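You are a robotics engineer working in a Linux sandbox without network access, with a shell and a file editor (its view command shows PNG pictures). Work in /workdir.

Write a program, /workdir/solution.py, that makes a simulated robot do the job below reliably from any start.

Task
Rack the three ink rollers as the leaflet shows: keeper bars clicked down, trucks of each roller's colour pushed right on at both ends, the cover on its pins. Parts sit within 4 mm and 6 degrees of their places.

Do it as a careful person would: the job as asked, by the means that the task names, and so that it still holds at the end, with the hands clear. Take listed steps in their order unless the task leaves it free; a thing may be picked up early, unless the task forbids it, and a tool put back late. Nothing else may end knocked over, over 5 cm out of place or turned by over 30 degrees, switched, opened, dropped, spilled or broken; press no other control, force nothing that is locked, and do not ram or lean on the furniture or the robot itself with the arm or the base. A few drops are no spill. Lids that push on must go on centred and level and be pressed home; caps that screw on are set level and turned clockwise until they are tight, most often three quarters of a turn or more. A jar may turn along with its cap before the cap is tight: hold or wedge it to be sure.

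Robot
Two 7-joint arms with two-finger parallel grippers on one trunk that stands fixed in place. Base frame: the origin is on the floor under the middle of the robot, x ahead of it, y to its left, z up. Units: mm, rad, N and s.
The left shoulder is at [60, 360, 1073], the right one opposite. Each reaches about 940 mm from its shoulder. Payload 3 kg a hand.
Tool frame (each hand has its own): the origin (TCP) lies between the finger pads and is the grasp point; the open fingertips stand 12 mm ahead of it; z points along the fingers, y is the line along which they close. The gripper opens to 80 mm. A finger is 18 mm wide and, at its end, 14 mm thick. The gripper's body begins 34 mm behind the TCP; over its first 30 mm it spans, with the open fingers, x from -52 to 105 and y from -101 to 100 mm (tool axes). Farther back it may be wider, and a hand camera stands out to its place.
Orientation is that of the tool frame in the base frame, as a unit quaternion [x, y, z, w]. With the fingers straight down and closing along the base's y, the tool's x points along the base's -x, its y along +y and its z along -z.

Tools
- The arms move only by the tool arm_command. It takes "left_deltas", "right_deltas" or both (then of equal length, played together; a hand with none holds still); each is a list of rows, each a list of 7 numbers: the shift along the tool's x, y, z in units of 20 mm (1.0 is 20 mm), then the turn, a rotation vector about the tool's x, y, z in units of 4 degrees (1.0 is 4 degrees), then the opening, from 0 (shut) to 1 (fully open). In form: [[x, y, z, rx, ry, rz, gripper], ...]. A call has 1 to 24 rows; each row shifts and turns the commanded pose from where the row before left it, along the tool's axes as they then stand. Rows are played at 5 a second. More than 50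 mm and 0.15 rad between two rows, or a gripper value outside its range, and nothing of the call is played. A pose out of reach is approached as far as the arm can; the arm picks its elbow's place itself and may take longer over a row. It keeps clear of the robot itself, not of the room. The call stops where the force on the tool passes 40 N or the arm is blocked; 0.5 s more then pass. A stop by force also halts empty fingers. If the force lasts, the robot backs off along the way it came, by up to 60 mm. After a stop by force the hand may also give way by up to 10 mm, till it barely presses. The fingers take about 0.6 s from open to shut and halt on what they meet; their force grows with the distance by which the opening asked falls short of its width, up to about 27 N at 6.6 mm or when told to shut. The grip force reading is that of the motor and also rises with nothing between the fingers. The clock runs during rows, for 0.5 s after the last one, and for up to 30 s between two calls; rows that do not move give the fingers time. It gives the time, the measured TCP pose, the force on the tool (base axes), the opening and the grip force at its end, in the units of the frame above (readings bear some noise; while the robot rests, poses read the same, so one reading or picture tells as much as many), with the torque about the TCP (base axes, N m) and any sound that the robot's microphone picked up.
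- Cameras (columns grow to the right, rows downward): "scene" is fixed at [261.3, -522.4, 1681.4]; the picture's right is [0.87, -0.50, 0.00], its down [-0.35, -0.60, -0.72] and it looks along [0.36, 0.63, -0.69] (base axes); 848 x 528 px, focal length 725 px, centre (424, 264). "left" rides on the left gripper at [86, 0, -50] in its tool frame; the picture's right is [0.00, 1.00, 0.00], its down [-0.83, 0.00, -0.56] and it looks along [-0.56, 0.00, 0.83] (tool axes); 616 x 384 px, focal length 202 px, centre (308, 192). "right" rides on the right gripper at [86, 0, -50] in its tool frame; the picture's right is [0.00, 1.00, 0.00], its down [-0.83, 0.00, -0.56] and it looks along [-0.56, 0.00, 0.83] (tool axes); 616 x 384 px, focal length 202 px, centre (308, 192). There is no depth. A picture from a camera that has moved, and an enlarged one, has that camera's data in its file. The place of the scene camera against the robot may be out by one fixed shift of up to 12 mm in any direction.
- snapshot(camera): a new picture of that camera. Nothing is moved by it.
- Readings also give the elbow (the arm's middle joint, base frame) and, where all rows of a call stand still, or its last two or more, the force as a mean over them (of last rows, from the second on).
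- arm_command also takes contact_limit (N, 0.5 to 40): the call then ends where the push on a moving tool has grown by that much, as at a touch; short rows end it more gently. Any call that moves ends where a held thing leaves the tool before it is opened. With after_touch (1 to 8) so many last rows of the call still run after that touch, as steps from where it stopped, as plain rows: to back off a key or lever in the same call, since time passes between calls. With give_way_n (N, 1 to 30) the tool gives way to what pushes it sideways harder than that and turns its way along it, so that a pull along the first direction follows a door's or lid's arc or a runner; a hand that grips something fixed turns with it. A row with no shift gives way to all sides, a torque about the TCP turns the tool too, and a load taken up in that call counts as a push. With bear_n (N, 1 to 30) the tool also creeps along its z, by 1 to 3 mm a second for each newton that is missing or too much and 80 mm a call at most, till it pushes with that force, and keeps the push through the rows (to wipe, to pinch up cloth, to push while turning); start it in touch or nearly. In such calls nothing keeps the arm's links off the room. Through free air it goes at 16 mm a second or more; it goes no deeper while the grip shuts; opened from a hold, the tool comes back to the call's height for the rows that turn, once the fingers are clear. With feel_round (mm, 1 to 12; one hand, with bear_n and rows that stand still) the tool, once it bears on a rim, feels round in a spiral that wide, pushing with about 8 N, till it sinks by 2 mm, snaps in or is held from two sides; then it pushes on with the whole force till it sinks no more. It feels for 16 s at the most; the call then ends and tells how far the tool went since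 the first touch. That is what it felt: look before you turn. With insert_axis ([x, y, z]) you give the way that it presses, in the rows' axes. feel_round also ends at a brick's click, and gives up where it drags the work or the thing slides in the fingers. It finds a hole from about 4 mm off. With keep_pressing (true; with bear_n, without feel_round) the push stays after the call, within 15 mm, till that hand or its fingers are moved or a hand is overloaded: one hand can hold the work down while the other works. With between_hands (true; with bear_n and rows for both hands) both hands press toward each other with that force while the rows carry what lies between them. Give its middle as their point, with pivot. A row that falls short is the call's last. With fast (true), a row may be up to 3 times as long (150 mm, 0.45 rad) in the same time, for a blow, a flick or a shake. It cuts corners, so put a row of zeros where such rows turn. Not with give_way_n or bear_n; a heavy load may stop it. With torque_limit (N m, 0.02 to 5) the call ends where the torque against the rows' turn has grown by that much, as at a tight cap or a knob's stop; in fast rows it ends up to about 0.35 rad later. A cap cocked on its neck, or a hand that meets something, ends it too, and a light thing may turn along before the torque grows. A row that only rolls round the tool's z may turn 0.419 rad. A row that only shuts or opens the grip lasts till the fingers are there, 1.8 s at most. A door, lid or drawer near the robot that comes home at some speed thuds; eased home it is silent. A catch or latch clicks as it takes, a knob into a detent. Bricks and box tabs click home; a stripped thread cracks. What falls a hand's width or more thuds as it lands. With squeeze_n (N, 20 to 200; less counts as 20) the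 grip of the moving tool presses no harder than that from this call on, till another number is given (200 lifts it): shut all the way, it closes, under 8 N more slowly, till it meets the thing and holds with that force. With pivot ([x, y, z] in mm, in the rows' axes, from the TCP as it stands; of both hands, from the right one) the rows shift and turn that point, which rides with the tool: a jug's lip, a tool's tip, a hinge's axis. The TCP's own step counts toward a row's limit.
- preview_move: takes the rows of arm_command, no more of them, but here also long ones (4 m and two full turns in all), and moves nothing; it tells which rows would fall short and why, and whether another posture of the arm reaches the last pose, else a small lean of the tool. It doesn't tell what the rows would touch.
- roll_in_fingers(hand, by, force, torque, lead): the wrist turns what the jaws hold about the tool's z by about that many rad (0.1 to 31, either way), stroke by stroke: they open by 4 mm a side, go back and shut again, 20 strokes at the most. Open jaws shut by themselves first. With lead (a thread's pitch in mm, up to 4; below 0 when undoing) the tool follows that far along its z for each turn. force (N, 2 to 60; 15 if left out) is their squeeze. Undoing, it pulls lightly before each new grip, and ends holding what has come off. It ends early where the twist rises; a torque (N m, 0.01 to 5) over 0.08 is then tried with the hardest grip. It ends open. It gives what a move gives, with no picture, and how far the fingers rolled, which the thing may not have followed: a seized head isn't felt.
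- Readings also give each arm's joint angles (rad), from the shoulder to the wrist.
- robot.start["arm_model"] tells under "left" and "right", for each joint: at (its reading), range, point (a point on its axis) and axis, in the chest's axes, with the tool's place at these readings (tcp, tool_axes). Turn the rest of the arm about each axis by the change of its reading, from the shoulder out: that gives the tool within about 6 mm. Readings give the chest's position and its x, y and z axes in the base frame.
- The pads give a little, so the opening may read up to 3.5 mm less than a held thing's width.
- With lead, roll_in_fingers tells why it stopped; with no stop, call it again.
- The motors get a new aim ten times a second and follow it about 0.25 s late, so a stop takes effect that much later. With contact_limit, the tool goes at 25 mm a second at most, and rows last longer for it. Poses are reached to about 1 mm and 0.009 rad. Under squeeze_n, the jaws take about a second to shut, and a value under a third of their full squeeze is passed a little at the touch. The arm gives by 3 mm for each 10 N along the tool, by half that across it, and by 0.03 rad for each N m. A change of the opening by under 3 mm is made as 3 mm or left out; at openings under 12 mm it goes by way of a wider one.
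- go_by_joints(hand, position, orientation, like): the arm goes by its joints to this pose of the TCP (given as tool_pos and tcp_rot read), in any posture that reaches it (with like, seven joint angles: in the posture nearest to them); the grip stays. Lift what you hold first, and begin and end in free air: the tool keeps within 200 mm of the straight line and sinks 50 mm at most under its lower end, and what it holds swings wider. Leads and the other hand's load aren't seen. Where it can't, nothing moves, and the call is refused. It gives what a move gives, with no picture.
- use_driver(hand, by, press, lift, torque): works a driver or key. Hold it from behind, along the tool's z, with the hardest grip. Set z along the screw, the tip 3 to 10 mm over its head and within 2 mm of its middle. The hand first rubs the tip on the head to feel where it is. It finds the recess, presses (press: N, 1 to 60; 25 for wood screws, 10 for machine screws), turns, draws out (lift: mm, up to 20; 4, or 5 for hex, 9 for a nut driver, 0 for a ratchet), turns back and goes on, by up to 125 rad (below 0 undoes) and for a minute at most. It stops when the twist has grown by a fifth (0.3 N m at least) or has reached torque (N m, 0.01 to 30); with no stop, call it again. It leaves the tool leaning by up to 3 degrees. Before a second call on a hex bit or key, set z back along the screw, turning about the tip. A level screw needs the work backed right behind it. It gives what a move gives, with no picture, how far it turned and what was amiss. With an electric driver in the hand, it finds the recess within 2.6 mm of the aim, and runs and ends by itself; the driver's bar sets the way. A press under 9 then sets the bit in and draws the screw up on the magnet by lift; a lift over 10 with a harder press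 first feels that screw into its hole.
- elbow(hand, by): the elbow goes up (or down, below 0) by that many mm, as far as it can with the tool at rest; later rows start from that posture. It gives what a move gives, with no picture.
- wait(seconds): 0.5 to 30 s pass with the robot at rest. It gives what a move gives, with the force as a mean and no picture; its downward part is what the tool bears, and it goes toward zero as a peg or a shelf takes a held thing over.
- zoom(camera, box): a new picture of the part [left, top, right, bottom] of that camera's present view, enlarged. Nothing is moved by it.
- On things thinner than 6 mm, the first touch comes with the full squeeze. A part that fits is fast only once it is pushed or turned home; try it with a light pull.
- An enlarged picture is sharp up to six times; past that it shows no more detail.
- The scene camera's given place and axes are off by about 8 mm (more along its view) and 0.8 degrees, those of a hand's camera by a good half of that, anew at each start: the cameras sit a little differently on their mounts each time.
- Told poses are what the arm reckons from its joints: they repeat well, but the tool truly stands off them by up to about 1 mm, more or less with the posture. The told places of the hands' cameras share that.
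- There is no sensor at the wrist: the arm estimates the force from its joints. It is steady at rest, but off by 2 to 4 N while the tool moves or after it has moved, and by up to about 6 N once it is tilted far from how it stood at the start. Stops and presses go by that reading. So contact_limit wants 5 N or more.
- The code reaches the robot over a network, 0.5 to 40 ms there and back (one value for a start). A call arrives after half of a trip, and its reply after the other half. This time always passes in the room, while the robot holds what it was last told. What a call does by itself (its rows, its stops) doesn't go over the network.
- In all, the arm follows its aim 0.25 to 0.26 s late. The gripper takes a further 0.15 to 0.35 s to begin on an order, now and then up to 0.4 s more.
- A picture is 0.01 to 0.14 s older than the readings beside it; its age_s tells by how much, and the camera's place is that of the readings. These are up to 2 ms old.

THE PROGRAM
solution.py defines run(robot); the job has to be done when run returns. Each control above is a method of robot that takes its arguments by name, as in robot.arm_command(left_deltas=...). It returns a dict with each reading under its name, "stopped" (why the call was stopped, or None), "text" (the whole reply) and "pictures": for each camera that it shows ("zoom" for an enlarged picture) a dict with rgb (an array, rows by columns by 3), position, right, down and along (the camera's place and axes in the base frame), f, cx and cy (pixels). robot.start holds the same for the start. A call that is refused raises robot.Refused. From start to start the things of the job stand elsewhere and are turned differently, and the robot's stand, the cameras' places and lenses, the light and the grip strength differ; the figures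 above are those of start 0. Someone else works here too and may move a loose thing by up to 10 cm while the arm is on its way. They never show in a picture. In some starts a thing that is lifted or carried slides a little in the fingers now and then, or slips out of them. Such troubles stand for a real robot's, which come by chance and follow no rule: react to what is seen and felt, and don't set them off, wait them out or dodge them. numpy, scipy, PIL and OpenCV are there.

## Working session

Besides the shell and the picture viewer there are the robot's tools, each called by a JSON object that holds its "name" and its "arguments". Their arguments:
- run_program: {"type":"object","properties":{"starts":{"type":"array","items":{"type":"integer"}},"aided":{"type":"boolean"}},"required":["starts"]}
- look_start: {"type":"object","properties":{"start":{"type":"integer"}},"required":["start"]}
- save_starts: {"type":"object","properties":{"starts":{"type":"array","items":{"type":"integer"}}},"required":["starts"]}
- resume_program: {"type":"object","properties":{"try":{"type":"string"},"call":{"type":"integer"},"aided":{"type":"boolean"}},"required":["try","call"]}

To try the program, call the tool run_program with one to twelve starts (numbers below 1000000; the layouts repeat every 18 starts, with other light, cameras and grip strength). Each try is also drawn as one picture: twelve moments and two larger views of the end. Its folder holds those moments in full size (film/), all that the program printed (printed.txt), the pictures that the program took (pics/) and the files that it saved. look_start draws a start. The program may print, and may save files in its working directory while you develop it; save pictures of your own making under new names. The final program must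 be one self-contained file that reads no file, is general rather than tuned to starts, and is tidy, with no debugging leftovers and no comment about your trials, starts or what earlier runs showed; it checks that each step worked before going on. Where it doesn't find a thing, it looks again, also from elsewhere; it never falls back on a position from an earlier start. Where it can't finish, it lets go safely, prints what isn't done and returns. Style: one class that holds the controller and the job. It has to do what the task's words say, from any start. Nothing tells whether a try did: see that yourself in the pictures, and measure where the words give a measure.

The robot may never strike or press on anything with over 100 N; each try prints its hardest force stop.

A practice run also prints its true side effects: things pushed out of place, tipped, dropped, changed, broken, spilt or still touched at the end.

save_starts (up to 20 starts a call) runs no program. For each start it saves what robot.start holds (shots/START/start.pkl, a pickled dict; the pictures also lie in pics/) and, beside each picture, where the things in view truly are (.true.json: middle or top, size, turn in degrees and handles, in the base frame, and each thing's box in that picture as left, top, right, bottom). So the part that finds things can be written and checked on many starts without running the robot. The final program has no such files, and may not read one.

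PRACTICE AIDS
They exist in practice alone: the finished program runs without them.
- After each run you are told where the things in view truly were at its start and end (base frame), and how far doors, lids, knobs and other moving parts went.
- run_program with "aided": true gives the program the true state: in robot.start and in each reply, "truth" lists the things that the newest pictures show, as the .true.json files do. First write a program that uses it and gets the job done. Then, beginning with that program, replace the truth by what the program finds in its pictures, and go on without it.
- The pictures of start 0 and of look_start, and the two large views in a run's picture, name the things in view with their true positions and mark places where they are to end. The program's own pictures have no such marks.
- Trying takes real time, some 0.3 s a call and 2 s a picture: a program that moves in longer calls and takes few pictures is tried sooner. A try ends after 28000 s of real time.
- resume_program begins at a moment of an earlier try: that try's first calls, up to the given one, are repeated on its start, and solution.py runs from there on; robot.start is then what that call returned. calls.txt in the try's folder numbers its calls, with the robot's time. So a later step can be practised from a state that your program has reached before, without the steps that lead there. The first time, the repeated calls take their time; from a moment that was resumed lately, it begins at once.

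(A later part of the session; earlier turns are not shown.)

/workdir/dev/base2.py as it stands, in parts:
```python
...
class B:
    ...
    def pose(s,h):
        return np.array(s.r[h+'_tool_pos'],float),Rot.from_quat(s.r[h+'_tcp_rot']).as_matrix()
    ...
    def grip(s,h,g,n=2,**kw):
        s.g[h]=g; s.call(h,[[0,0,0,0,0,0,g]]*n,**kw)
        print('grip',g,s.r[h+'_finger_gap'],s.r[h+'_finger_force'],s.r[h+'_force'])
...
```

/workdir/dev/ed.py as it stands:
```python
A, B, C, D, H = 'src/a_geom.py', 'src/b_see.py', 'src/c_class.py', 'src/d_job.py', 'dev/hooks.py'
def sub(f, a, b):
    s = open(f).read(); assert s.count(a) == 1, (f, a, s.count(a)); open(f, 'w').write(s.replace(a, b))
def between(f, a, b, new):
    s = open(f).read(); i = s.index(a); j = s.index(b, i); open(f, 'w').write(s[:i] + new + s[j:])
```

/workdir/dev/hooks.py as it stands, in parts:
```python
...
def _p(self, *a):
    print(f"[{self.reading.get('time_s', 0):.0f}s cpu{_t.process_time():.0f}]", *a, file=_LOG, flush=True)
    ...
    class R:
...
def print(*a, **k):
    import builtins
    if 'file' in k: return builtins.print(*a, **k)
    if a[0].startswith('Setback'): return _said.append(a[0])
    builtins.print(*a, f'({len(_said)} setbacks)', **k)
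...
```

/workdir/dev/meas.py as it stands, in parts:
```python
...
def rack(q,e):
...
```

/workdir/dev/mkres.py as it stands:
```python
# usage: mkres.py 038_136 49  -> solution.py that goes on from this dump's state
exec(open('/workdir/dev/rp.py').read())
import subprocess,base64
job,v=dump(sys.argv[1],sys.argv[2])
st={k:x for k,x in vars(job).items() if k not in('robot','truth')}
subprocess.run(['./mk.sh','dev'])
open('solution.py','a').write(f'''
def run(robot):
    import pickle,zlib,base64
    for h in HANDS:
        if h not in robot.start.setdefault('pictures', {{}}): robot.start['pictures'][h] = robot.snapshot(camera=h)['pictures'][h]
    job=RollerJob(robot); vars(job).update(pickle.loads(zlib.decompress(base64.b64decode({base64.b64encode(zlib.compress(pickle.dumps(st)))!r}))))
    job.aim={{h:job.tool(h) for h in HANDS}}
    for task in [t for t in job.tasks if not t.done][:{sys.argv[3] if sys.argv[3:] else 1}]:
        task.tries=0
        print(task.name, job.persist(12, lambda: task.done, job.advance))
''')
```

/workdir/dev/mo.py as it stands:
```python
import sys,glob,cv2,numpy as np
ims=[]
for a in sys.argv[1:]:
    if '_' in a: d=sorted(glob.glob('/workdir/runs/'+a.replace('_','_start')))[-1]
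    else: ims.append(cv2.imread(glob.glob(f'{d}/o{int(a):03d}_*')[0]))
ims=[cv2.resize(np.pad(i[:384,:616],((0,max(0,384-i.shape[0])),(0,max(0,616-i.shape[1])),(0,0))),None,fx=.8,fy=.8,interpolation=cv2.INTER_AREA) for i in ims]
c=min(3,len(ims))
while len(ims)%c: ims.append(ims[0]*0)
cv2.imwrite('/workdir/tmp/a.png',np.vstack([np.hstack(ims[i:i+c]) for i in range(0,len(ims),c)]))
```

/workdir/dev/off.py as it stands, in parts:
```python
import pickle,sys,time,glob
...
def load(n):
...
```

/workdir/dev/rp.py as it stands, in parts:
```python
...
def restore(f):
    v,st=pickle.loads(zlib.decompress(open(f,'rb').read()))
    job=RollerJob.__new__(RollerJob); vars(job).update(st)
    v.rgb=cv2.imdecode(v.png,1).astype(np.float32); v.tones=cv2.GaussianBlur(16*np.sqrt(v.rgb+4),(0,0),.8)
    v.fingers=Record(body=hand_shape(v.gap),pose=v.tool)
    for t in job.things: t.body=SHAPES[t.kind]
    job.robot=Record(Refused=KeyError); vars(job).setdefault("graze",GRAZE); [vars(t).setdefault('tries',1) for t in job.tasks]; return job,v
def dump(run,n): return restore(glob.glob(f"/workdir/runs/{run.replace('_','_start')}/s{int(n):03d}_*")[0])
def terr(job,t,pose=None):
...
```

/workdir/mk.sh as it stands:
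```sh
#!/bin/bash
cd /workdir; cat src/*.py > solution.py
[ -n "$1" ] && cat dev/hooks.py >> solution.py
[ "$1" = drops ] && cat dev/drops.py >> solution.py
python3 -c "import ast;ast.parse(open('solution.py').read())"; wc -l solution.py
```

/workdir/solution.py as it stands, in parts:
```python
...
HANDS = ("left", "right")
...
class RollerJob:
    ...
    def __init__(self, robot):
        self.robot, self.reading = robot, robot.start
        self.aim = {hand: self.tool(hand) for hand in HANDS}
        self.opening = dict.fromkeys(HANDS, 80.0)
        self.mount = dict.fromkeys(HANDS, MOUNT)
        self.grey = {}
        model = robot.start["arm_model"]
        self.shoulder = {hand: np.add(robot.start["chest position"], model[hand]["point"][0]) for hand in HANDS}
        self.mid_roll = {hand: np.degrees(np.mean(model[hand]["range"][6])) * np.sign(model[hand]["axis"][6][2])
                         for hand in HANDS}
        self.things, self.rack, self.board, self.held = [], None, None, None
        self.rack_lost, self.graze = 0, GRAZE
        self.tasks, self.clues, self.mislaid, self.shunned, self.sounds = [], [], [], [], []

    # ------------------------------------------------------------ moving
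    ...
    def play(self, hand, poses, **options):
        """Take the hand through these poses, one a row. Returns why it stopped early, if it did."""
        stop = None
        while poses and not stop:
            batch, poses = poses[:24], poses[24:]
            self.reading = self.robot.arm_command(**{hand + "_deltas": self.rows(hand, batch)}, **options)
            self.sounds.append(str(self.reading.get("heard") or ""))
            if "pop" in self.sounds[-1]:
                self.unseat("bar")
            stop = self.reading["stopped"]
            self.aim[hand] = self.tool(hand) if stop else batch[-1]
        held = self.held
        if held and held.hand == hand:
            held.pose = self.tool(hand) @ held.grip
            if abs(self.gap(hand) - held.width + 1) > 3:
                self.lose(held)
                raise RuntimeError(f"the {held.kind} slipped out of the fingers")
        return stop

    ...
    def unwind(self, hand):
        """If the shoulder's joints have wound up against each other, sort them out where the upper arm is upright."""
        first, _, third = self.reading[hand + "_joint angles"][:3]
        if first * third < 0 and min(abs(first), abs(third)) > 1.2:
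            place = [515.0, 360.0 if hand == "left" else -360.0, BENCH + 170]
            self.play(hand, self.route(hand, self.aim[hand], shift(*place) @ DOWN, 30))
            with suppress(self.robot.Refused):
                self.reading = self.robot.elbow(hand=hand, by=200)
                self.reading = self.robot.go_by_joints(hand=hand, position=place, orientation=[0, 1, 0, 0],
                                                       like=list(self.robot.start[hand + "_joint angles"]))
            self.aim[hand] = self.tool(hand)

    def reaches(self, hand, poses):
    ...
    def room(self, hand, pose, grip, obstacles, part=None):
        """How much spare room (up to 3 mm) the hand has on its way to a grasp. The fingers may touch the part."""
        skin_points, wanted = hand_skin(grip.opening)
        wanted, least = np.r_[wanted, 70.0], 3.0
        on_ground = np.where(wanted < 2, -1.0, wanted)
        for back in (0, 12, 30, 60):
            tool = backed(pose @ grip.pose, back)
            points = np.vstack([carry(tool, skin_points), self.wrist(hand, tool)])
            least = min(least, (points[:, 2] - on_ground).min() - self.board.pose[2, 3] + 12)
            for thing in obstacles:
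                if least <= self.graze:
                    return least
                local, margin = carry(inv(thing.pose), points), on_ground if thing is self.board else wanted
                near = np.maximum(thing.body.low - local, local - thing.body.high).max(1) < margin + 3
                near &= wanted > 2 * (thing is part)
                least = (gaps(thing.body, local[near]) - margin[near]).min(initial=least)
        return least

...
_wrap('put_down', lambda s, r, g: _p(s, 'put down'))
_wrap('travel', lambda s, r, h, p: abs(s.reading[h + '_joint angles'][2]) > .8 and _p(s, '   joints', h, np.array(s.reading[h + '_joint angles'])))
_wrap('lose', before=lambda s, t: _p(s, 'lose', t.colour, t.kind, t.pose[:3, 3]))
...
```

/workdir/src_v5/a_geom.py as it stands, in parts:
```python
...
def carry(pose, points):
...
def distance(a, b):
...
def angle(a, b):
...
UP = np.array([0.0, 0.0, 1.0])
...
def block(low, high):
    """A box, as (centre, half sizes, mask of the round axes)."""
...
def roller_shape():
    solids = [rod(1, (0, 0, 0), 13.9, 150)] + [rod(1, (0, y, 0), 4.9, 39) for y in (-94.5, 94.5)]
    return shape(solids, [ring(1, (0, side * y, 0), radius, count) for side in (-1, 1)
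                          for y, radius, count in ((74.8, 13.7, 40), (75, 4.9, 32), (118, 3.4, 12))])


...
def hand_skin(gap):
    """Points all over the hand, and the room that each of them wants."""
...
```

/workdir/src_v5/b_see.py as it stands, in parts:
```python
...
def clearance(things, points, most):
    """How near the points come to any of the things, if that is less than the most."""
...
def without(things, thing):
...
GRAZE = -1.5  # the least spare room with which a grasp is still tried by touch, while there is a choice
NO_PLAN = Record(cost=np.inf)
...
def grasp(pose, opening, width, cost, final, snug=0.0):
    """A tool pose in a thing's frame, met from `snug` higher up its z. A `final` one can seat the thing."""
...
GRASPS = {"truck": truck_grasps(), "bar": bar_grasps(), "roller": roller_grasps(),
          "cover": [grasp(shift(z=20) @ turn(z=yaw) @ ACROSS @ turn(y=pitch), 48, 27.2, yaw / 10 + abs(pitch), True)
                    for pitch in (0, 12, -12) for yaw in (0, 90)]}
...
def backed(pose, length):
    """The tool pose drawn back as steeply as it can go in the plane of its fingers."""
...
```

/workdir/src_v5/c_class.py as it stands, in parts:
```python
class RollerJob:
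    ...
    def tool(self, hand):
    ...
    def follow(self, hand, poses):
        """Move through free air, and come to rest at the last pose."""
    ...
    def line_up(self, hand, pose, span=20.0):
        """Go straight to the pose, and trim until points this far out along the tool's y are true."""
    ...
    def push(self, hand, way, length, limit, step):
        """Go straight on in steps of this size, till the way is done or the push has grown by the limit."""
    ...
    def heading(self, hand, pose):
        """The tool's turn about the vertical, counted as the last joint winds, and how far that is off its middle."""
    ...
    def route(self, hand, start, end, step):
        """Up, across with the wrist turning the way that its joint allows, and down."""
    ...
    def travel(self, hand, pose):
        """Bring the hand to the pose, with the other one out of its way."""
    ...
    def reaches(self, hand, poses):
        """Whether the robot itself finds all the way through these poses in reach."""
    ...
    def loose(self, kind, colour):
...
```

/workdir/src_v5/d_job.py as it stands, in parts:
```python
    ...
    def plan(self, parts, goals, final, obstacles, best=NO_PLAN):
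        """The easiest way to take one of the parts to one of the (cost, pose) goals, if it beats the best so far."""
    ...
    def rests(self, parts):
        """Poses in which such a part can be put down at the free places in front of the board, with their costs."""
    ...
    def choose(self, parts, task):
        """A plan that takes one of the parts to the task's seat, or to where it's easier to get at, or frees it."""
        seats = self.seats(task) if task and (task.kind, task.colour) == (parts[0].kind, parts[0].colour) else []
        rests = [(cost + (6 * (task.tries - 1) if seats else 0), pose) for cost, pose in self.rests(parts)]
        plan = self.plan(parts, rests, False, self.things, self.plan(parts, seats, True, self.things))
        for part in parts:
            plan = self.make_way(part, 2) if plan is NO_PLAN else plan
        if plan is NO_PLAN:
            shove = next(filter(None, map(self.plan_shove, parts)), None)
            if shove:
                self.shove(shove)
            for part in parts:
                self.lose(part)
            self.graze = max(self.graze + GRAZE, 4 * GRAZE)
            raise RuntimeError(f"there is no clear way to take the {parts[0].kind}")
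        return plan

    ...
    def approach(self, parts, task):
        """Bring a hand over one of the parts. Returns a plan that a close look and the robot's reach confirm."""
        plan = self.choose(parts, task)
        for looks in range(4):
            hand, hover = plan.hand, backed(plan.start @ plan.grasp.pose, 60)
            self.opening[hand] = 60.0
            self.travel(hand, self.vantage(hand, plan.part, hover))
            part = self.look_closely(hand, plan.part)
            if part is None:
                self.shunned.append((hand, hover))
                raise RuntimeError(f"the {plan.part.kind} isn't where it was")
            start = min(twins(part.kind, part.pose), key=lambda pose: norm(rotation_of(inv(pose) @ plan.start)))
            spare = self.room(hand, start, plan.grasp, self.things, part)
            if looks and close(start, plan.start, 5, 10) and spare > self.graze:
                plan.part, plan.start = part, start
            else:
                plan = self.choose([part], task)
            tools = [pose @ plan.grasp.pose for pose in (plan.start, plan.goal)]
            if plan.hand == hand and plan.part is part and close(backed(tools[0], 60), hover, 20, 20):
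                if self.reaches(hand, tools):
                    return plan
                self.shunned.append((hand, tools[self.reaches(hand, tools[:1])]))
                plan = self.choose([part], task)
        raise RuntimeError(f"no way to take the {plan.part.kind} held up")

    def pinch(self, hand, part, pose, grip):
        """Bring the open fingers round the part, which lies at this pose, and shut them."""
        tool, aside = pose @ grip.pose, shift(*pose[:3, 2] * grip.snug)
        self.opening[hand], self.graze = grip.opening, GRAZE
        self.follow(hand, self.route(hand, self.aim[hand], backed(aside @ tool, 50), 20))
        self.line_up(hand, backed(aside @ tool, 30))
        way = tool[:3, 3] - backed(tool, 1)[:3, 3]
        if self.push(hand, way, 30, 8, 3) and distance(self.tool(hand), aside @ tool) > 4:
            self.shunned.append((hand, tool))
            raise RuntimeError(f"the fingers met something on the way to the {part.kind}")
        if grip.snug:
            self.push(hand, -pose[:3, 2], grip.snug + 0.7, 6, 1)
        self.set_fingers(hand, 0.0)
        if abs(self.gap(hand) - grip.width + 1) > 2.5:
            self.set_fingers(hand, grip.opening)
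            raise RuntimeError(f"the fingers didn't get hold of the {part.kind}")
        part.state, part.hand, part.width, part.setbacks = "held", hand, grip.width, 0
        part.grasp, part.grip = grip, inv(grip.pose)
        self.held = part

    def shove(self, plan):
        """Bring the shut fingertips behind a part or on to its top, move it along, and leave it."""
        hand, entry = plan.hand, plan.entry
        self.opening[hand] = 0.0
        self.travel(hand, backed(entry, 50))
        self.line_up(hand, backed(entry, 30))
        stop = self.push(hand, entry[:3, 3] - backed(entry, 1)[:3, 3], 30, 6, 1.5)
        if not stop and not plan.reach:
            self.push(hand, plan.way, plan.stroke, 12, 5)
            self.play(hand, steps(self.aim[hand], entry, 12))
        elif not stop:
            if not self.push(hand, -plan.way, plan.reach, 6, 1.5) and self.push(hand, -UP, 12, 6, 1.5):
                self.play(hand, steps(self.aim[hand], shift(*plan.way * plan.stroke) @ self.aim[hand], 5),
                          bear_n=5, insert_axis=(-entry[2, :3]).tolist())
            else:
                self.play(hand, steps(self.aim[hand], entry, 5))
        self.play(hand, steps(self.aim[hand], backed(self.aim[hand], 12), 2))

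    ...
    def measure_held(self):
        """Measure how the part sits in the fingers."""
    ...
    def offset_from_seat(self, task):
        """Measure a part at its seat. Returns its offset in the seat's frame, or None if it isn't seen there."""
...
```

```bash
cd /workdir && export OMP_NUM_THREADS=1 && cat > dev/t30.py <<'E'
exec(open('/workdir/dev/rp.py').read())
import pickle
S=pickle.load(open(glob.glob('/workdir/shots/*/start.pkl')[0],'rb'))
for n in (59,77,78,79):
    job,v=dump('043_147',n); job.robot.start=S
    part=min(job.loose('truck','black'),key=lambda t:distance(t.pose,job.rack.pose))
    h=v.hand; R=inv(job.rack.pose)
    print(n,h,'view tool',(R@v.tool)[:3,3],'yaw %.0f tilt %.0f'%(job.heading(h,v.tool)[0],angle(-UP,v.tool[:3,2])),'gap',v.gap,'part',(R@part.pose)[:3,3],(R@part.pose)[:3,1])
    for t in job.things:
        c=clearance([t],carry(v.tool,hand_skin(60.)[0]),30)
        if c<30: print('    near',t.colour,t.kind,t.state,round(c,1))
E
python3 dev/t30.py; python3 dev/mo.py 043_147 59 77 78 79 80 81; grep -E " 9[2-4][0-9]\.[0-9] s" runs/043_start147/calls.txt | tr '\n' ';'
```

```text
59 left view tool [  81.59 -163.19  144.4 ] yaw -90 tilt 0 gap 59.5 part [  81.81 -112.22   13.95] [-0.97 -0.23 -0.01]
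77 left view tool [  80.36 -125.06   79.08] yaw -80 tilt 25 gap 59.8 part [  81.82 -122.98   13.63] [-0.98 -0.17 -0.02]
    near pale rack fixed 25.5
    near blue roller seated 13.9
    near brass bar seated 26.1
78 right view tool [  79.36 -125.36   77.28] yaw 102 tilt 25 gap 59.8 part [  81.75 -122.88   13.26] [-0.98 -0.2  -0.04]
    near pale rack fixed 24.0
    near blue roller seated 12.6
    near brass bar seated 24.6
79 left view tool [  82.76 -123.16   77.89] yaw -77 tilt 16 gap 59.8 part [  80.64 -122.38   12.99] [-0.97 -0.22  0.02]
    near pale rack fixed 23.6
    near blue roller seated 11.9
    near brass bar seated 25.8
510 920.1 s arm_command;511 923.5 s arm_command;512 923.5 s zoom;513 924.6 s preview_move;514 926.0 s arm_command;515 927.2 s arm_command;516 928.8 s arm_command;517 934.7 s arm_command;518 935.6 s arm_command;519 940.5 s arm_command;520 940.5 s zoom;521 941.5 s preview_move;522 943.0 s arm_command;523 944.1 s arm_command;524 944.9 s arm_command;525 946.2 s arm_command;
```

View /workdir/tmp/a.png

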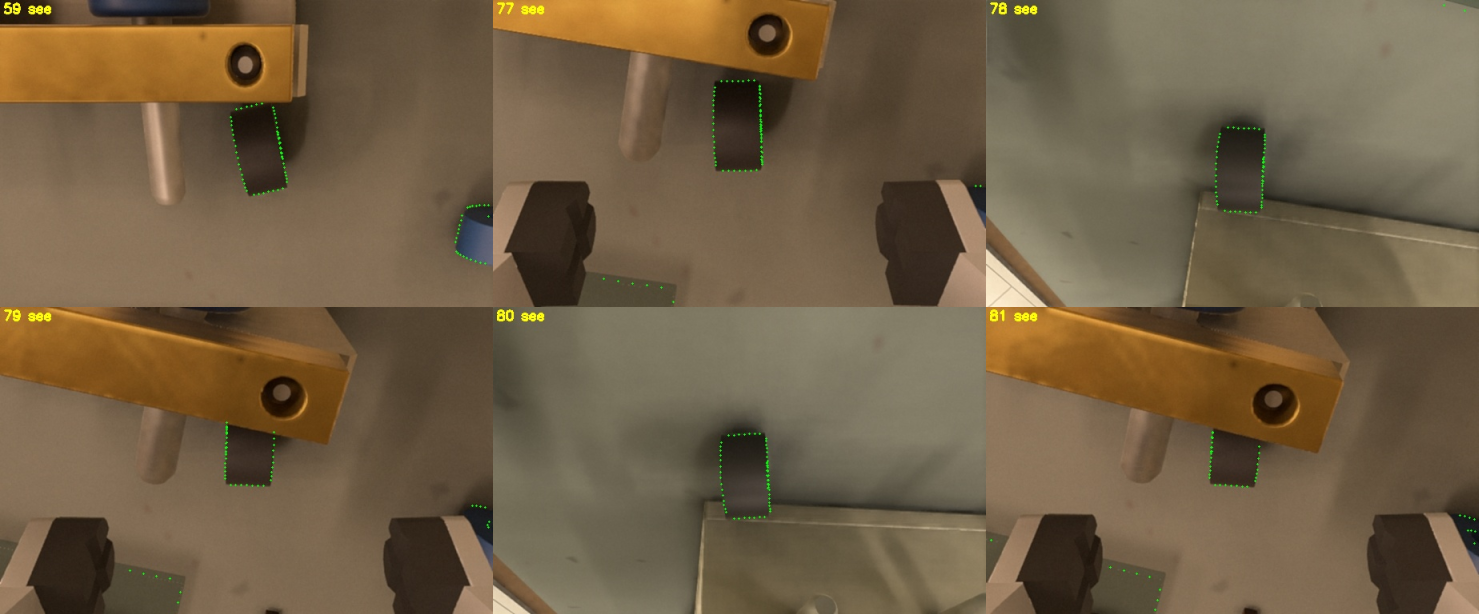

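```bash
cd /workdir && export OMP_NUM_THREADS=1 && grep -h "joints" runs/03[678]_*/log.txt runs/04[03]_*/log.txt | sed -E 's/.*\[ ?([-0-9. ]+)\]$/\1/' | awk '{a=($5<0?-$5:$5); h[int(a*4)/4]++} END{for(k in h) print k,h[k]}' | sort -n | tr '\n' ';'; echo; grep -c "out of reach\|preview" runs/03[67]_*/log.txt | grep -v ":0" | tr '\n' ' '; grep -E " 5(2[0-9]|3[0-9]|5[5-9])\.[0-9] s" runs/043_start146/calls.txt | tr '\n' ';'
python3 - <<'E'
exec(open('/workdir/dev/ed.py').read())
sub(D,"for back in (0, 12, 30, 60):","for back in range(0, 61, 10):")
sub(C,"self.tasks, self.clues, self.mislaid, self.shunned, self.sounds = [], [], [], [], []",
"self.tasks, self.clues, self.mislaid, self.shunned, self.sounds = [], [], [], [], []\n        self.cramped = dict.fromkeys(HANDS, False)")
sub(C,'''            self.aim[hand] = self.tool(hand)
            self.shunned.append((hand, poses[-1]))
''','''            self.aim[hand], self.cramped[hand] = self.tool(hand), not stop
            self.shunned.append((hand, poses[-1]))
''')
between(C,'''        """If the shoulder's joints have wound''','''            place = [515.0''','''        """If the arm's joints have wound up, or it has fallen short, sort them out where the upper arm is upright."""
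        first, _, third, _, fifth = self.reading[hand + "_joint angles"][:5]
        if first * third < 0 and min(abs(first), abs(third)) > 1.2 or abs(fifth) > 2.5 or self.cramped[hand]:
''')
sub(C,'''                                                       like=list(self.robot.start[hand + "_joint angles"]))
            self.aim[hand] = self.tool(hand)
''','''                                                       like=list(self.robot.start[hand + "_joint angles"]))
            self.aim[hand], self.cramped[hand] = self.tool(hand), False
''')
sub(H,"abs(s.reading[h + '_joint angles'][2]) > .8","max(abs(s.reading[h + '_joint angles'][i]) for i in (2, 4)) > .8")
E
sed -i 's/vars(job).setdefault("graze",GRAZE);/vars(job).setdefault("graze",GRAZE); vars(job).setdefault("cramped",dict.fromkeys(HANDS,False));/' dev/rp.py; python3 dev/mkres.py 043_146 43 1; sed -i "s/    job.aim={h:job.tool(h) for h in HANDS}/    job.aim={h:job.tool(h) for h in HANDS}; robot.start['left_joint angles']=[-0.288,-0.463,0.007,2.651,0.005,0.955,-0.284]; robot.start['right_joint angles']=[-0.279,-0.401,-0.028,2.443,-0.012,1.098,-0.298]; job.reading=robot.wait(seconds=.5)/" solution.py; tail -8 solution.py | cut -c1-150
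```

```text
0 21;0.25 46;0.5 119;0.75 43;1 13;1.25 6;1.5 5;1.75 2;
320 520.6 s arm_command;321 520.7 s zoom;322 528.4 s arm_command;323 528.4 s zoom;324 529.4 s preview_move;325 530.3 s arm_command;326 531.5 s arm_command;327 532.4 s arm_command;328 533.3 s arm_command;329 534.2 s arm_command;330 537.0 s arm_command;331 538.7 s arm_command;338 556.3 s arm_command;339 557.8 s arm_command;1864 solution.py
    import pickle,zlib,base64
    for h in HANDS:
        if h not in robot.start.setdefault('pictures', {}): robot.start['pictures'][h] = robot.snapshot(camera=h)['pictures'][h]
    job=RollerJob(robot); vars(job).update(pickle.loads(zlib.decompress(base64.b64decode(b'eJztfQecFMXy/8IFgqgg0XyK4qE+PA/Jq9uSczwQlXCRCxx3cAHFgGtCwIO
    job.aim={h:job.tool(h) for h in HANDS}; robot.start['left_joint angles']=[-0.288,-0.463,0.007,2.651,0.005,0.955,-0.284]; robot.start['right_joint 
    for task in [t for t in job.tasks if not t.done][:1]:
        task.tries=0
        print(task.name, job.persist(12, lambda: task.done, job.advance))
```

{"name": "resume_program", "arguments": {"try": "runs/043_start146", "call": 323, "aided": true}}

```text
start 146: the program ran to its end; ended at 651 s after 69 calls; force stops 0; side effects: none; picture: runs/044_start146/film.png
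truly, at the start (base frame, mm): black ink roller middle [697.0, 484.0, 773.0], turned 0.0 degrees; black roller truck middle [771.0, -15.0, 766.0], turned -90.0 degrees; black roller truck middle [824.0, -65.0, 766.0], turned -90.0 degrees; red ink roller middle [697.0, 424.0, 773.0], turned 0.0 degrees; red roller truck middle [771.0, -65.0, 766.0], turned -90.0 degrees; red roller truck middle [824.0, -115.0, 766.0], turned -90.0 degrees; blue ink roller middle [697.0, 544.0, 773.0], turned 0.0 degrees; blue roller truck middle [771.0, -115.0, 766.0], turned -90.0 degrees; blue roller truck middle [799.0, 87.0, 766.0], turned 175.0 degrees; dust cover middle [642.0, -70.0, 774.0], turned -90.0 degrees; keeper bar middle [782.0, 210.0, 762.0], turned 0.0 degrees; keeper bar middle [827.0, 210.0, 762.0], turned 0.0 degrees; roller rack middle [652.0, 210.0, 789.0], turned -90.0 degrees; roller board middle [697.0, 210.0, 757.0], turned -90.0 degrees
truly, at the end (base frame, mm): black ink roller middle [598.0, 209.0, 808.0], turned -90.0 degrees; black roller truck middle [597.0, 307.0, 807.0], turned -90.0 degrees; black roller truck middle [827.0, -64.0, 766.0], turned -90.0 degrees; red ink roller middle [653.0, 211.0, 808.0], turned -90.0 degrees; red roller truck middle [653.0, 308.0, 807.0], turned -90.0 degrees; red roller truck middle [828.0, -114.0, 766.0], turned -90.0 degrees; blue ink roller middle [709.0, 211.0, 808.0], turned -90.0 degrees; blue roller truck middle [441.0, 73.0, 754.0], turned -180.0 degrees; blue roller truck middle [709.0, 308.0, 807.0], turned -90.0 degrees; dust cover middle [644.0, -70.0, 774.0], turned -90.0 degrees; keeper bar middle [653.0, 293.0, 829.0], turned 90.0 degrees; keeper bar middle [654.0, 126.0, 829.0], turned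 -90.0 degrees; roller rack middle [653.0, 210.0, 789.0], turned -90.0 degrees; roller board middle [698.0, 210.0, 757.0], turned -90.0 degrees; roller leaflet middle [972.0, 198.0, 873.0], turned -92.0 degrees
the left blue truck True (0 setbacks)
```

```bash
cd /workdir && cut -c1-200 $(ls -d runs/*_start146 | tail -1)/log.txt | head -40
```

```text
[531s cpu1] plan blue truck right stage cost 20.0 g1 [ 771.7 -120.1  769.8] yaw 89 tilt 1 [436.6  79.3 758.1] yaw -0 tilt 0
[541s cpu2] see 1
[541s cpu2] plan blue truck right stage cost 19.0 g2 [ 773.7 -110.4  770.7] yaw 90 tilt 8 [446.2  79.3 758.1] yaw -0 tilt 0
[549s cpu2] pinched 26.6
[558s cpu2]    ! stopped in row 12 (right hand): the force on the tool changed by as much as was asked; the commanded pose now lies on the row's line, as far along as the tool got None
[565s cpu2] put down
[566s cpu4] plan blue truck left stage cost 67.5 g13 [489.2 435.8 757.2] yaw 90 tilt 46 [432.4 169.3 762.1] yaw -0 tilt 27
[578s cpu4] see 2
[578s cpu5] plan blue truck left stage cost 64.8 g13 [489.1 435.4 757.7] yaw 90 tilt 45 [432.4 169.3 762.1] yaw -0 tilt 27
[585s cpu5] pinched 26.9
[594s cpu5]    joints left [ 0.3  0.4  0.4  2.7  1.  -0.6 -0.3]
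[597s cpu5]    ! stopped in row 10 (left hand): the force on the tool changed by as much as was asked; the commanded pose now lies on the row's line, as far along as the tool got None
[603s cpu5] put down
[604s cpu7] plan blue truck left final cost 7.3 g3 [435.7 170.  758.8] yaw 0 tilt 8 [708.8 314.2 813. ] yaw -90 tilt 8
[609s cpu7]    joints left [ 1.8  0.5 -1.1  2.6  1.2  0.4 -0.3]
[609s cpu7] see 3 blue truck [-217.9  -42.2    1.9] err[ 0.1 -0.3 -0.1];
[609s cpu8] plan blue truck left final cost 7.0 g3 [428.7 167.7 759.1] yaw 1 tilt 9 [708.8 314.2 813. ] yaw -90 tilt 8
[617s cpu8] pinched 26.7
[624s cpu8]    joints left [ 0.6  0.8 -0.7  1.8  0.8  0.9 -2.1]
[624s cpu8] held 4 0.86 [ 0.4  0.  -0.2  0.   0.8  0.2] err[-0.1  0.3  0.1]
[624s cpu8] rack 5 0.77 moved 0.3 err[0.2 0.1 0.3]
[634s cpu8] drive the left blue truck True [ 0.   4.  -0.1] [0.8, -0.6, 0.1]
[639s cpu8] rack 6 0.79 moved 0.3 err[-0.   0.3  0.3]
[644s cpu8]    ! stopped in row 14 (left hand): the force on the tool changed by as much as was asked; the commanded pose now lies on the row's line, as far along as the tool got None
[651s cpu8] offset 7 0.77 [ 0.5  0.7 -0.2 -0.1 -0.   0.1] err[0.2 0.7 0.6]
```

```bash
cd /workdir && python3 - <<'E'
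s=open('dev/mkres.py').read()
s=s.replace("    job.aim={{h:job.tool(h) for h in HANDS}}\n","    job.aim={{h:job.tool(h) for h in HANDS}}; robot.start['left_joint angles']=[-0.288,-0.463,0.007,2.651,0.005,0.955,-0.284]; robot.start['right_joint angles']=[-0.279,-0.401,-0.028,2.443,-0.012,1.098,-0.298]; job.reading=robot.wait(seconds=.5); job.shunned=[]; _p(job,[job.reading[h+'_joint angles'] for h in HANDS])\n")
open('dev/mkres.py','w').write(s)
E
python3 dev/mkres.py 043_146 45 1
```

```text
1864 solution.py
```

{"name": "resume_program", "arguments": {"try": "runs/043_start146", "call": 338, "aided": true}}

```text
start 146: the program ran to its end; ended at 617 s after 45 calls; force stops 0; side effects: none; picture: runs/045_start146/film.png
truly, at the start (base frame, mm): black ink roller middle [697.0, 484.0, 773.0], turned 0.0 degrees; black roller truck middle [771.0, -15.0, 766.0], turned -90.0 degrees; black roller truck middle [824.0, -65.0, 766.0], turned -90.0 degrees; red ink roller middle [697.0, 424.0, 773.0], turned 0.0 degrees; red roller truck middle [771.0, -65.0, 766.0], turned -90.0 degrees; red roller truck middle [824.0, -115.0, 766.0], turned -90.0 degrees; blue ink roller middle [697.0, 544.0, 773.0], turned 0.0 degrees; blue roller truck middle [771.0, -115.0, 766.0], turned -90.0 degrees; blue roller truck middle [799.0, 87.0, 766.0], turned 175.0 degrees; dust cover middle [642.0, -70.0, 774.0], turned -90.0 degrees; keeper bar middle [782.0, 210.0, 762.0], turned 0.0 degrees; keeper bar middle [827.0, 210.0, 762.0], turned 0.0 degrees; roller rack middle [652.0, 210.0, 789.0], turned -90.0 degrees; roller board middle [697.0, 210.0, 757.0], turned -90.0 degrees
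truly, at the end (base frame, mm): black ink roller middle [597.0, 209.0, 808.0], turned -90.0 degrees; black roller truck middle [827.0, -65.0, 766.0], turned -90.0 degrees; red ink roller middle [653.0, 211.0, 808.0], turned -90.0 degrees; red roller truck middle [652.0, 308.0, 807.0], turned -90.0 degrees; red roller truck middle [827.0, -115.0, 766.0], turned -90.0 degrees; blue ink roller middle [709.0, 211.0, 808.0], turned -90.0 degrees; blue roller truck middle [774.0, -115.0, 766.0], turned -90.0 degrees; blue roller truck middle [709.0, 308.0, 807.0], turned -90.0 degrees; dust cover middle [643.0, -70.0, 774.0], turned -90.0 degrees; keeper bar middle [653.0, 293.0, 829.0], turned 90.0 degrees; keeper bar middle [653.0, 126.0, 829.0], turned -90.0 degrees; roller rack middle [653.0, 210.0, 789.0], turned -90.0 degrees; roller board middle [698.0, 210.0, 757.0], turned -90.0 degrees; roller leaflet middle [972.0, 198.0, 873.0], turned -92.0 degrees
the left blue truck True (1 setbacks)
```

```bash
cd /workdir && cut -c1-200 $(ls -d runs/*_start146 | tail -1)/log.txt | head -40
```

```text
[557s cpu0] [[1.105, 0.478, -0.108, 2.421, 1.539, -0.346, -0.567], [0.054, -0.682, -0.325, 2.784, -0.237, 1.026, -0.073]]
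[559s cpu1] plan blue truck left final cost 7.4 g3 [430.7  84.2 758.9] yaw -3 tilt 8 [708.8 314.2 813. ] yaw -90 tilt 8
[563s cpu1] RAISE travel the left hand didn't get where it was sent (out of reach)
[564s cpu2] plan blue truck left final cost 7.9 g1 [432.3  84.2 758.2] yaw -3 tilt 0 [708.8 312.6 812.2] yaw -90 tilt 0
[567s cpu2]    unwound [ 0.1 -0.  -0.1  2.5 -0.   0.6 -0. ]
[574s cpu3] see 1
[574s cpu3] plan blue truck left final cost 7.6 g1 [432.1  84.1 758.4] yaw -3 tilt 1 [708.8 312.6 812.2] yaw -90 tilt 0
[585s cpu3] pinched 26.7
[591s cpu3] held 2 0.88 [ 0.   0.1 -0.1  0.   1.   0.1] err[-0.1  1.2 -0.2]
[591s cpu3] rack 3 0.79 moved 0.4 err[-0.3  0.3  0. ]
[601s cpu3] drive the left blue truck True [0.2 2.3 0.2] [0.6, -0.1, -0.9]
[606s cpu3] rack 4 0.82 moved 0.3 err[-0.2  0.4  0.4]
[617s cpu4] offset 5 0.77 [-0.1  0.5 -0.1 -0.1 -0.  -0. ] err[-0.5  0.5  0.6]
```

```bash
cd /workdir && export OMP_NUM_THREADS=1 && python3 - <<'E'
exec(open('/workdir/dev/ed.py').read())
sub(D,'''                self.shunned.append((hand, tools[self.reaches(hand, tools[:1])]))
''','''                self.shunned.append((hand, tools[self.reaches(hand, tools[:1])]))
                self.cramped[hand] = True
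''')
E
cat > dev/t30.py <<'E'
exec(open('/workdir/dev/rp.py').read())
import pickle
S=pickle.load(open(glob.glob('/workdir/shots/*/start.pkl')[0],'rb'))
for n in (59,77,78,79,81):
    job,v=dump('043_147',n); job.robot.start=S; job.shunned=[]
    part=min(job.loose('truck','black'),key=lambda t:distance(t.pose,job.rack.pose))
    t0=time.time(); p=job.plan([part],job.rests([part]),False,job.things)
    if p is NO_PLAN: print(n,'none',time.time()-t0); continue
    tool=p.start@p.grasp.pose
    print(n,p.hand,round(p.cost),[g is p.grasp for g in GRASPS['truck']].index(True),'tilt %.0f'%angle(-UP,tool[:3,2]),[round(clearance(without(job.things,part),carry(backed(tool,b),hand_skin(p.grasp.opening)[0]),9),1) for b in range(0,61,4)],round(time.time()-t0,1))
E
python3 dev/t30.py
```

```text
59 none 0.6485733985900879
77 left 34 0 tilt 16 [np.float64(2.9), np.float64(2.9), np.float64(4.5), np.float64(8.0), np.float64(8.7), np.float64(7.6), np.float64(6.5), np.float64(6.0), np.float64(5.3), np.float64(4.3), np.float64(3.2), np.float64(2.5), np.float64(2.5), np.float64(3.2), np.float64(6.0), np.float64(9.0)] 0.6
78 right 31 0 tilt 25 [np.float64(2.9), np.float64(6.9), np.float64(9.0), np.float64(9.0), np.float64(9.0), np.float64(9.0), np.float64(9.0), np.float64(8.0), np.float64(6.3), np.float64(4.6), np.float64(3.0), np.float64(2.3), np.float64(2.5), np.float64(3.6), np.float64(6.7), np.float64(9.0)] 0.6
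79 left 32 0 tilt 16 [np.float64(3.2), np.float64(3.2), np.float64(4.9), np.float64(8.3), np.float64(8.9), np.float64(7.7), np.float64(6.6), np.float64(6.2), np.float64(5.5), np.float64(4.5), np.float64(3.3), np.float64(2.7), np.float64(2.6), np.float64(3.5), np.float64(6.3), np.float64(9.0)] 0.5
81 left 31 0 tilt 16 [np.float64(3.4), np.float64(3.4), np.float64(5.2), np.float64(8.6), np.float64(9.0), np.float64(7.9), np.float64(6.8), np.float64(6.3), np.float64(5.6), np.float64(4.6), np.float64(3.4), np.float64(2.8), np.float64(2.7), np.float64(3.8), np.float64(6.6), np.float64(9.0)] 0.6
```

```bash
cd /workdir && export OMP_NUM_THREADS=1 && cat > dev/t31.py <<'E'
exec(open('/workdir/dev/rp.py').read())
out=[]
for f in sorted(glob.glob('/workdir/runs/03[67]_start*/s*_held.pkl')+glob.glob('/workdir/runs/03[67]_start*/s*_seat.pkl')):
    job,v=restore(f); job.look=lambda *a:v; job.tool=lambda h:v.tool
    S=[]; bf=job.best_fit
    def b(*a,**k):
        r=bf(*a,**k); S.append(r[1]); return r
    job.best_fit=b
    if 'held' in f:
        if job.held.kind!='roller': continue
        job.measure_held(); t=job.held
    else:
        task=next(t for t in job.tasks if not t.done)
        if task.kind!='roller': continue
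        job.offset_from_seat(task); t=task.thing
    out.append(('held' in f,S[0],*terr(job,t)))
a=np.array(out,float)
for k in (1,0):
    b=a[a[:,0]==k]; print(k,len(b),np.percentile(b[:,1],[0,5,50]),b[:,2:].mean(0),b[:,2:].std(0),np.abs(b[:,2:]).max(0))
E
python3 dev/t31.py; python3 - <<'E'
exec(open('/workdir/dev/ed.py').read())
sub(A,'''for y in (-94.5, 94.5)]
''','''for y in (-94.5, 94.5)]
    solids += [block((-3.4, 114 * side, -3.4), (3.4, 118 * side, 3.4)) for side in (-1, 1)]
''')
E
python3 dev/t31.py; python3 dev/t30.py | sed 's/np.float64//g'
```

```text
1 55 [0.61 0.63 0.76] [ 0.05 -0.08  0.22] [0.4  0.44 0.43] [0.92 1.42 1.81]
0 54 [0.5  0.56 0.64] [ 0.06 -0.84 -0.58] [0.42 0.76 0.3 ] [0.96 2.83 1.31]
1 55 [0.61 0.63 0.76] [ 0.05 -0.08  0.22] [0.4  0.44 0.43] [0.92 1.42 1.81]
0 54 [0.55 0.56 0.65] [ 0.06 -0.84 -0.58] [0.42 0.76 0.3 ] [0.94 2.86 1.31]
59 none 0.6574864387512207
77 left 107 0 tilt 25 [(4.0), (6.0), (8.3), (9.0), (7.9), (6.2), (4.5), (3.9), (2.4), (1.0), (0.1), (-1.3), (0.3), (3.1), (6.9), (9.0)] 0.6
78 right 104 0 tilt 25 [(2.9), (6.6), (8.3), (9.0), (8.9), (7.1), (5.4), (4.7), (3.1), (1.6), (0.2), (-1.1), (-0.7), (2.8), (6.2), (9.0)] 0.7
79 left 106 0 tilt 25 [(3.1), (6.3), (8.6), (9.0), (8.1), (6.3), (4.7), (4.1), (2.6), (1.2), (0.3), (-0.9), (0.4), (3.3), (7.1), (9.0)] 0.6
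81 right 106 0 tilt 25 [(2.4), (6.1), (8.8), (9.0), (8.2), (6.5), (4.9), (4.3), (2.9), (1.5), (0.5), (-0.7), (0.6), (3.6), (7.3), (9.0)] 0.7
```

```bash
cd /workdir && export OMP_NUM_THREADS=1 && python3 - <<'E'
exec(open('/workdir/dev/ed.py').read())
between(D,'''        self.follow(hand, self.route(hand, self.aim[hand], backed(aside @ tool, 50), 20))''','''        if grip.snug:''','''        self.follow(hand, self.route(hand, self.aim[hand], backed(aside @ tool, 60), 20))
        if not self.feel_down(hand, aside @ tool):
            self.shunned.append((hand, tool))
            self.graze = 0.0
            raise RuntimeError(f"the fingers met something on the way to the {part.kind}")
''')
sub(D,'''    def pinch(self, hand, part, pose, grip):''','''    def feel_down(self, hand, pose):
        """Come down by touch from 60 mm above the pose, lining up half way. Returns whether the hand got there."""
        way = pose[:3, 3] - backed(pose, 1)[:3, 3]
        if self.push(hand, way, 30, 10, 5):
            return False
        self.line_up(hand, backed(pose, 30))
        return not self.push(hand, way, 30, 8, 3) or distance(self.tool(hand), pose) < 4

    def pinch(self, hand, part, pose, grip):''')
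between(D,'''        self.travel(hand, backed(entry, 50))''','''            self.push(hand, plan.way, plan.stroke, 12, 5)''','''        self.travel(hand, backed(entry, 60))
        arrived = self.feel_down(hand, entry)
        if arrived and not plan.reach:
''')
sub(D,"        elif not stop:\n","        elif arrived:\n")
sub(D,"self.graze = max(self.graze + GRAZE, 4 * GRAZE)","self.graze = max(self.graze + GRAZE, 4 * GRAZE)")
E
sed -n '/def feel_down/,/def way_out/p' src/d_job.py; grep -E " 92[0-4]\.[0-9] s" runs/043_start147/calls.txt; python3 dev/mkres.py 043_147 77 1
```

```text
    def feel_down(self, hand, pose):
        """Come down by touch from 60 mm above the pose, lining up half way. Returns whether the hand got there."""
        way = pose[:3, 3] - backed(pose, 1)[:3, 3]
        if self.push(hand, way, 30, 10, 5):
            return False
        self.line_up(hand, backed(pose, 30))
        return not self.push(hand, way, 30, 8, 3) or distance(self.tool(hand), pose) < 4

    def pinch(self, hand, part, pose, grip):
        """Bring the open fingers round the part, which lies at this pose, and shut them."""
        tool, aside = pose @ grip.pose, shift(*pose[:3, 2] * grip.snug)
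        self.opening[hand], self.graze = grip.opening, GRAZE
        self.follow(hand, self.route(hand, self.aim[hand], backed(aside @ tool, 60), 20))
        if not self.feel_down(hand, aside @ tool):
            self.shunned.append((hand, tool))
            self.graze = 0.0
            raise RuntimeError(f"the fingers met something on the way to the {part.kind}")
        if grip.snug:
            self.push(hand, -pose[:3, 2], grip.snug + 0.7, 6, 1)
        self.set_fingers(hand, 0.0)
        if abs(self.gap(hand) - grip.width + 1) > 2.5:
            self.set_fingers(hand, grip.opening)
            raise RuntimeError(f"the fingers didn't get hold of the {part.kind}")
        part.state, part.hand, part.width, part.setbacks = "held", hand, grip.width, 0
        part.grasp, part.grip = grip, inv(grip.pose)
        self.held = part

    def shove(self, plan):
        """Bring the shut fingertips behind a part or on to its top, move it along, and leave it."""
        hand, entry = plan.hand, plan.entry
        self.opening[hand] = 0.0
        self.travel(hand, backed(entry, 60))
        arrived = self.feel_down(hand, entry)
        if arrived and not plan.reach:
            self.push(hand, plan.way, plan.stroke, 12, 5)
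            self.play(hand, steps(self.aim[hand], entry, 12))
        elif arrived:
            if not self.push(hand, -plan.way, plan.reach, 6, 1.5) and self.push(hand, -UP, 12, 6, 1.5):
                self.play(hand, steps(self.aim[hand], shift(*plan.way * plan.stroke) @ self.aim[hand], 5),
                          bear_n=5, insert_axis=(-entry[2, :3]).tolist())
            else:
                self.play(hand, steps(self.aim[hand], entry, 5))
        self.play(hand, steps(self.aim[hand], backed(self.aim[hand], 12), 2))

    def way_out(self):
510 920.1 s arm_command
511 923.5 s arm_command
512 923.5 s zoom
513 924.6 s preview_move
1872 solution.py
```

{"name": "resume_program", "arguments": {"try": "runs/043_start147", "call": 512, "aided": true}}

```text
start 147: the program ran to its end; ended at 1048 s after 77 calls; force stops 2, the hardest at 43 N; side effects: none; picture: runs/046_start147/film.png
truly, at the start (base frame, mm): black ink roller middle [647.0, 434.0, 773.0], turned 0.0 degrees; black roller truck middle [685.0, 54.0, 766.0], turned -167.0 degrees; black roller truck middle [776.0, -115.0, 766.0], turned -90.0 degrees; red ink roller middle [647.0, 374.0, 773.0], turned 0.0 degrees; red roller truck middle [721.0, -115.0, 766.0], turned -90.0 degrees; red roller truck middle [776.0, -165.0, 766.0], turned -90.0 degrees; blue ink roller middle [647.0, 494.0, 773.0], turned 0.0 degrees; blue roller truck middle [723.0, -165.0, 766.0], turned -90.0 degrees; blue roller truck middle [773.0, 17.0, 766.0], turned 88.0 degrees; dust cover middle [592.0, -120.0, 774.0], turned -90.0 degrees; keeper bar middle [738.0, 194.0, 759.0], turned 177.0 degrees; keeper bar middle [777.0, 160.0, 762.0], turned 0.0 degrees; roller rack middle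 [602.0, 160.0, 789.0], turned -90.0 degrees
truly, at the end (base frame, mm): black ink roller middle [546.0, 161.0, 808.0], turned -90.0 degrees; black roller truck middle [546.0, 62.0, 807.0], turned -90.0 degrees; black roller truck middle [546.0, 259.0, 807.0], turned 90.0 degrees; red ink roller middle [602.0, 158.0, 808.0], turned -90.0 degrees; red roller truck middle [602.0, 257.0, 807.0], turned -90.0 degrees; red roller truck middle [776.0, -165.0, 766.0], turned -90.0 degrees; blue ink roller middle [658.0, 159.0, 808.0], turned -90.0 degrees; blue roller truck middle [658.0, 258.0, 807.0], turned 90.0 degrees; blue roller truck middle [773.0, 17.0, 766.0], turned 88.0 degrees; dust cover middle [592.0, -120.0, 774.0], turned -90.0 degrees; keeper bar middle [602.0, 76.0, 829.0], turned 90.0 degrees; keeper bar middle [602.0, 243.0, 829.0], turned -90.0 degrees; roller rack middle [602.0, 160.0, 789.0], turned -90.0 degrees; roller board middle [647.0, 160.0, 757.0], turned -90.0 degrees; roller leaflet middle [927.0, 160.0, 873.0], turned -90.0 degrees
the right black truck True (2 setbacks)
```

```bash
cd /workdir && cut -c1-170 $(ls -d runs/*_start147 | tail -1)/log.txt | head -50
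```

```text
[925s cpu1] [[0.159, 1.086, 0.677, 1.157, -0.897, 1.484, -0.482], [0.171, -0.702, -0.438, 2.772, -0.325, 1.047, -0.007]]
[926s cpu2] plan black truck left stage cost 106.8 g0 [682.7  35.7 769.4] yaw -80 tilt 25 [390.6  29.  758.1] yaw -90 tilt 0
[929s cpu2]    joints left [ 0.2  1.1  0.7  1.1 -0.9  1.5 -0.5]
[929s cpu2] see 1
[929s cpu3] plan black truck left stage cost 104.8 g0 [682.7  35.8 769.2] yaw -78 tilt 25 [390.6  29.  758.1] yaw -90 tilt 0
[931s cpu3]    ! stopped in row 4 (left hand): the force on the tool changed by as much as was asked; the commanded pose now lies on the row's line, as far along as the t
[933s cpu3] RAISE pinch the fingers met something on the way to the truck
[934s cpu6] SHOVE left 0 [ 116.5 -128.    18.4] tilt 30 [-38.    0.1   0. ]
[940s cpu6]    joints left [ 0.3  1.2  0.6  0.9 -0.9  1.6 -0.7]
[951s cpu6] lose black truck [682.5  37.7 765.1]
[951s cpu6] RAISE choose there is no clear way to take the truck
[956s cpu7] see 2 black truck [  58.1 -117.9   13.7] err[-0.3  0.7 -0.6];
[956s cpu9] plan black truck left stage cost 59.2 g0 [658.6  39.6 768.7] yaw -91 tilt 43 [390.6  29.  758.1] yaw -90 tilt 0
[965s cpu9]    joints left [ 0.3  1.1  0.6  1.1 -1.   1.7 -0.6]
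[965s cpu10] see 3
[965s cpu10] plan black truck left stage cost 49.1 g0 [658.7  39.9 769.2] yaw -90 tilt 34 [390.6  29.  758.1] yaw -90 tilt 0
[976s cpu10] pinched 13.9
[983s cpu11]    joints left [-0.3  0.6  1.   2.4 -1.   0.6 -0.1]
[986s cpu11]    ! stopped in row 13 (left hand): the force on the tool changed by as much as was asked; the commanded pose now lies on the row's line, as far along as the
[992s cpu11] put down
[993s cpu12] plan black truck right final cost 8.5 g3 [383.6  30.4 758.8] yaw -1 tilt 8 [544.7  56.9 813.3] yaw 90 tilt 8
[1003s cpu13] see 4
[1003s cpu13] plan black truck right final cost 6.9 g3 [383.4  26.9 758.8] yaw -1 tilt 9 [544.7  56.9 813.3] yaw 90 tilt 8
[1016s cpu13] pinched 26.9
[1022s cpu13] held 5 0.93 [ 0.5 -0.  -0.2 -0.   1.4 -0.1] err[ 0.1 -0.4  0.3]
[1022s cpu13] rack 6 0.59 moved 0.8 err[-1.1  0.1 -0.2]
[1034s cpu13] drive the right black truck True [-0.1 -3.3  0.4] [-0.4, -1.0, -0.5]
[1039s cpu13] rack 7 0.71 moved 0.3 err[-0.9 -0.1 -0.1]
[1042s cpu13]    ! stopped in row 14 (right hand): the force on the tool changed by as much as was asked; the commanded pose now lies on the row's line, as far along as t
[1048s cpu14] offset 8 0.75 [ 0.5 -0.3 -0.6 -0.5 -0.   0.1] err[-1.   0.4 -0. ]
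```

```bash
cd /workdir && rm -rf src_v6 && cp -r src src_v6 && ./mk.sh drops
```

```text
1891 solution.py
```

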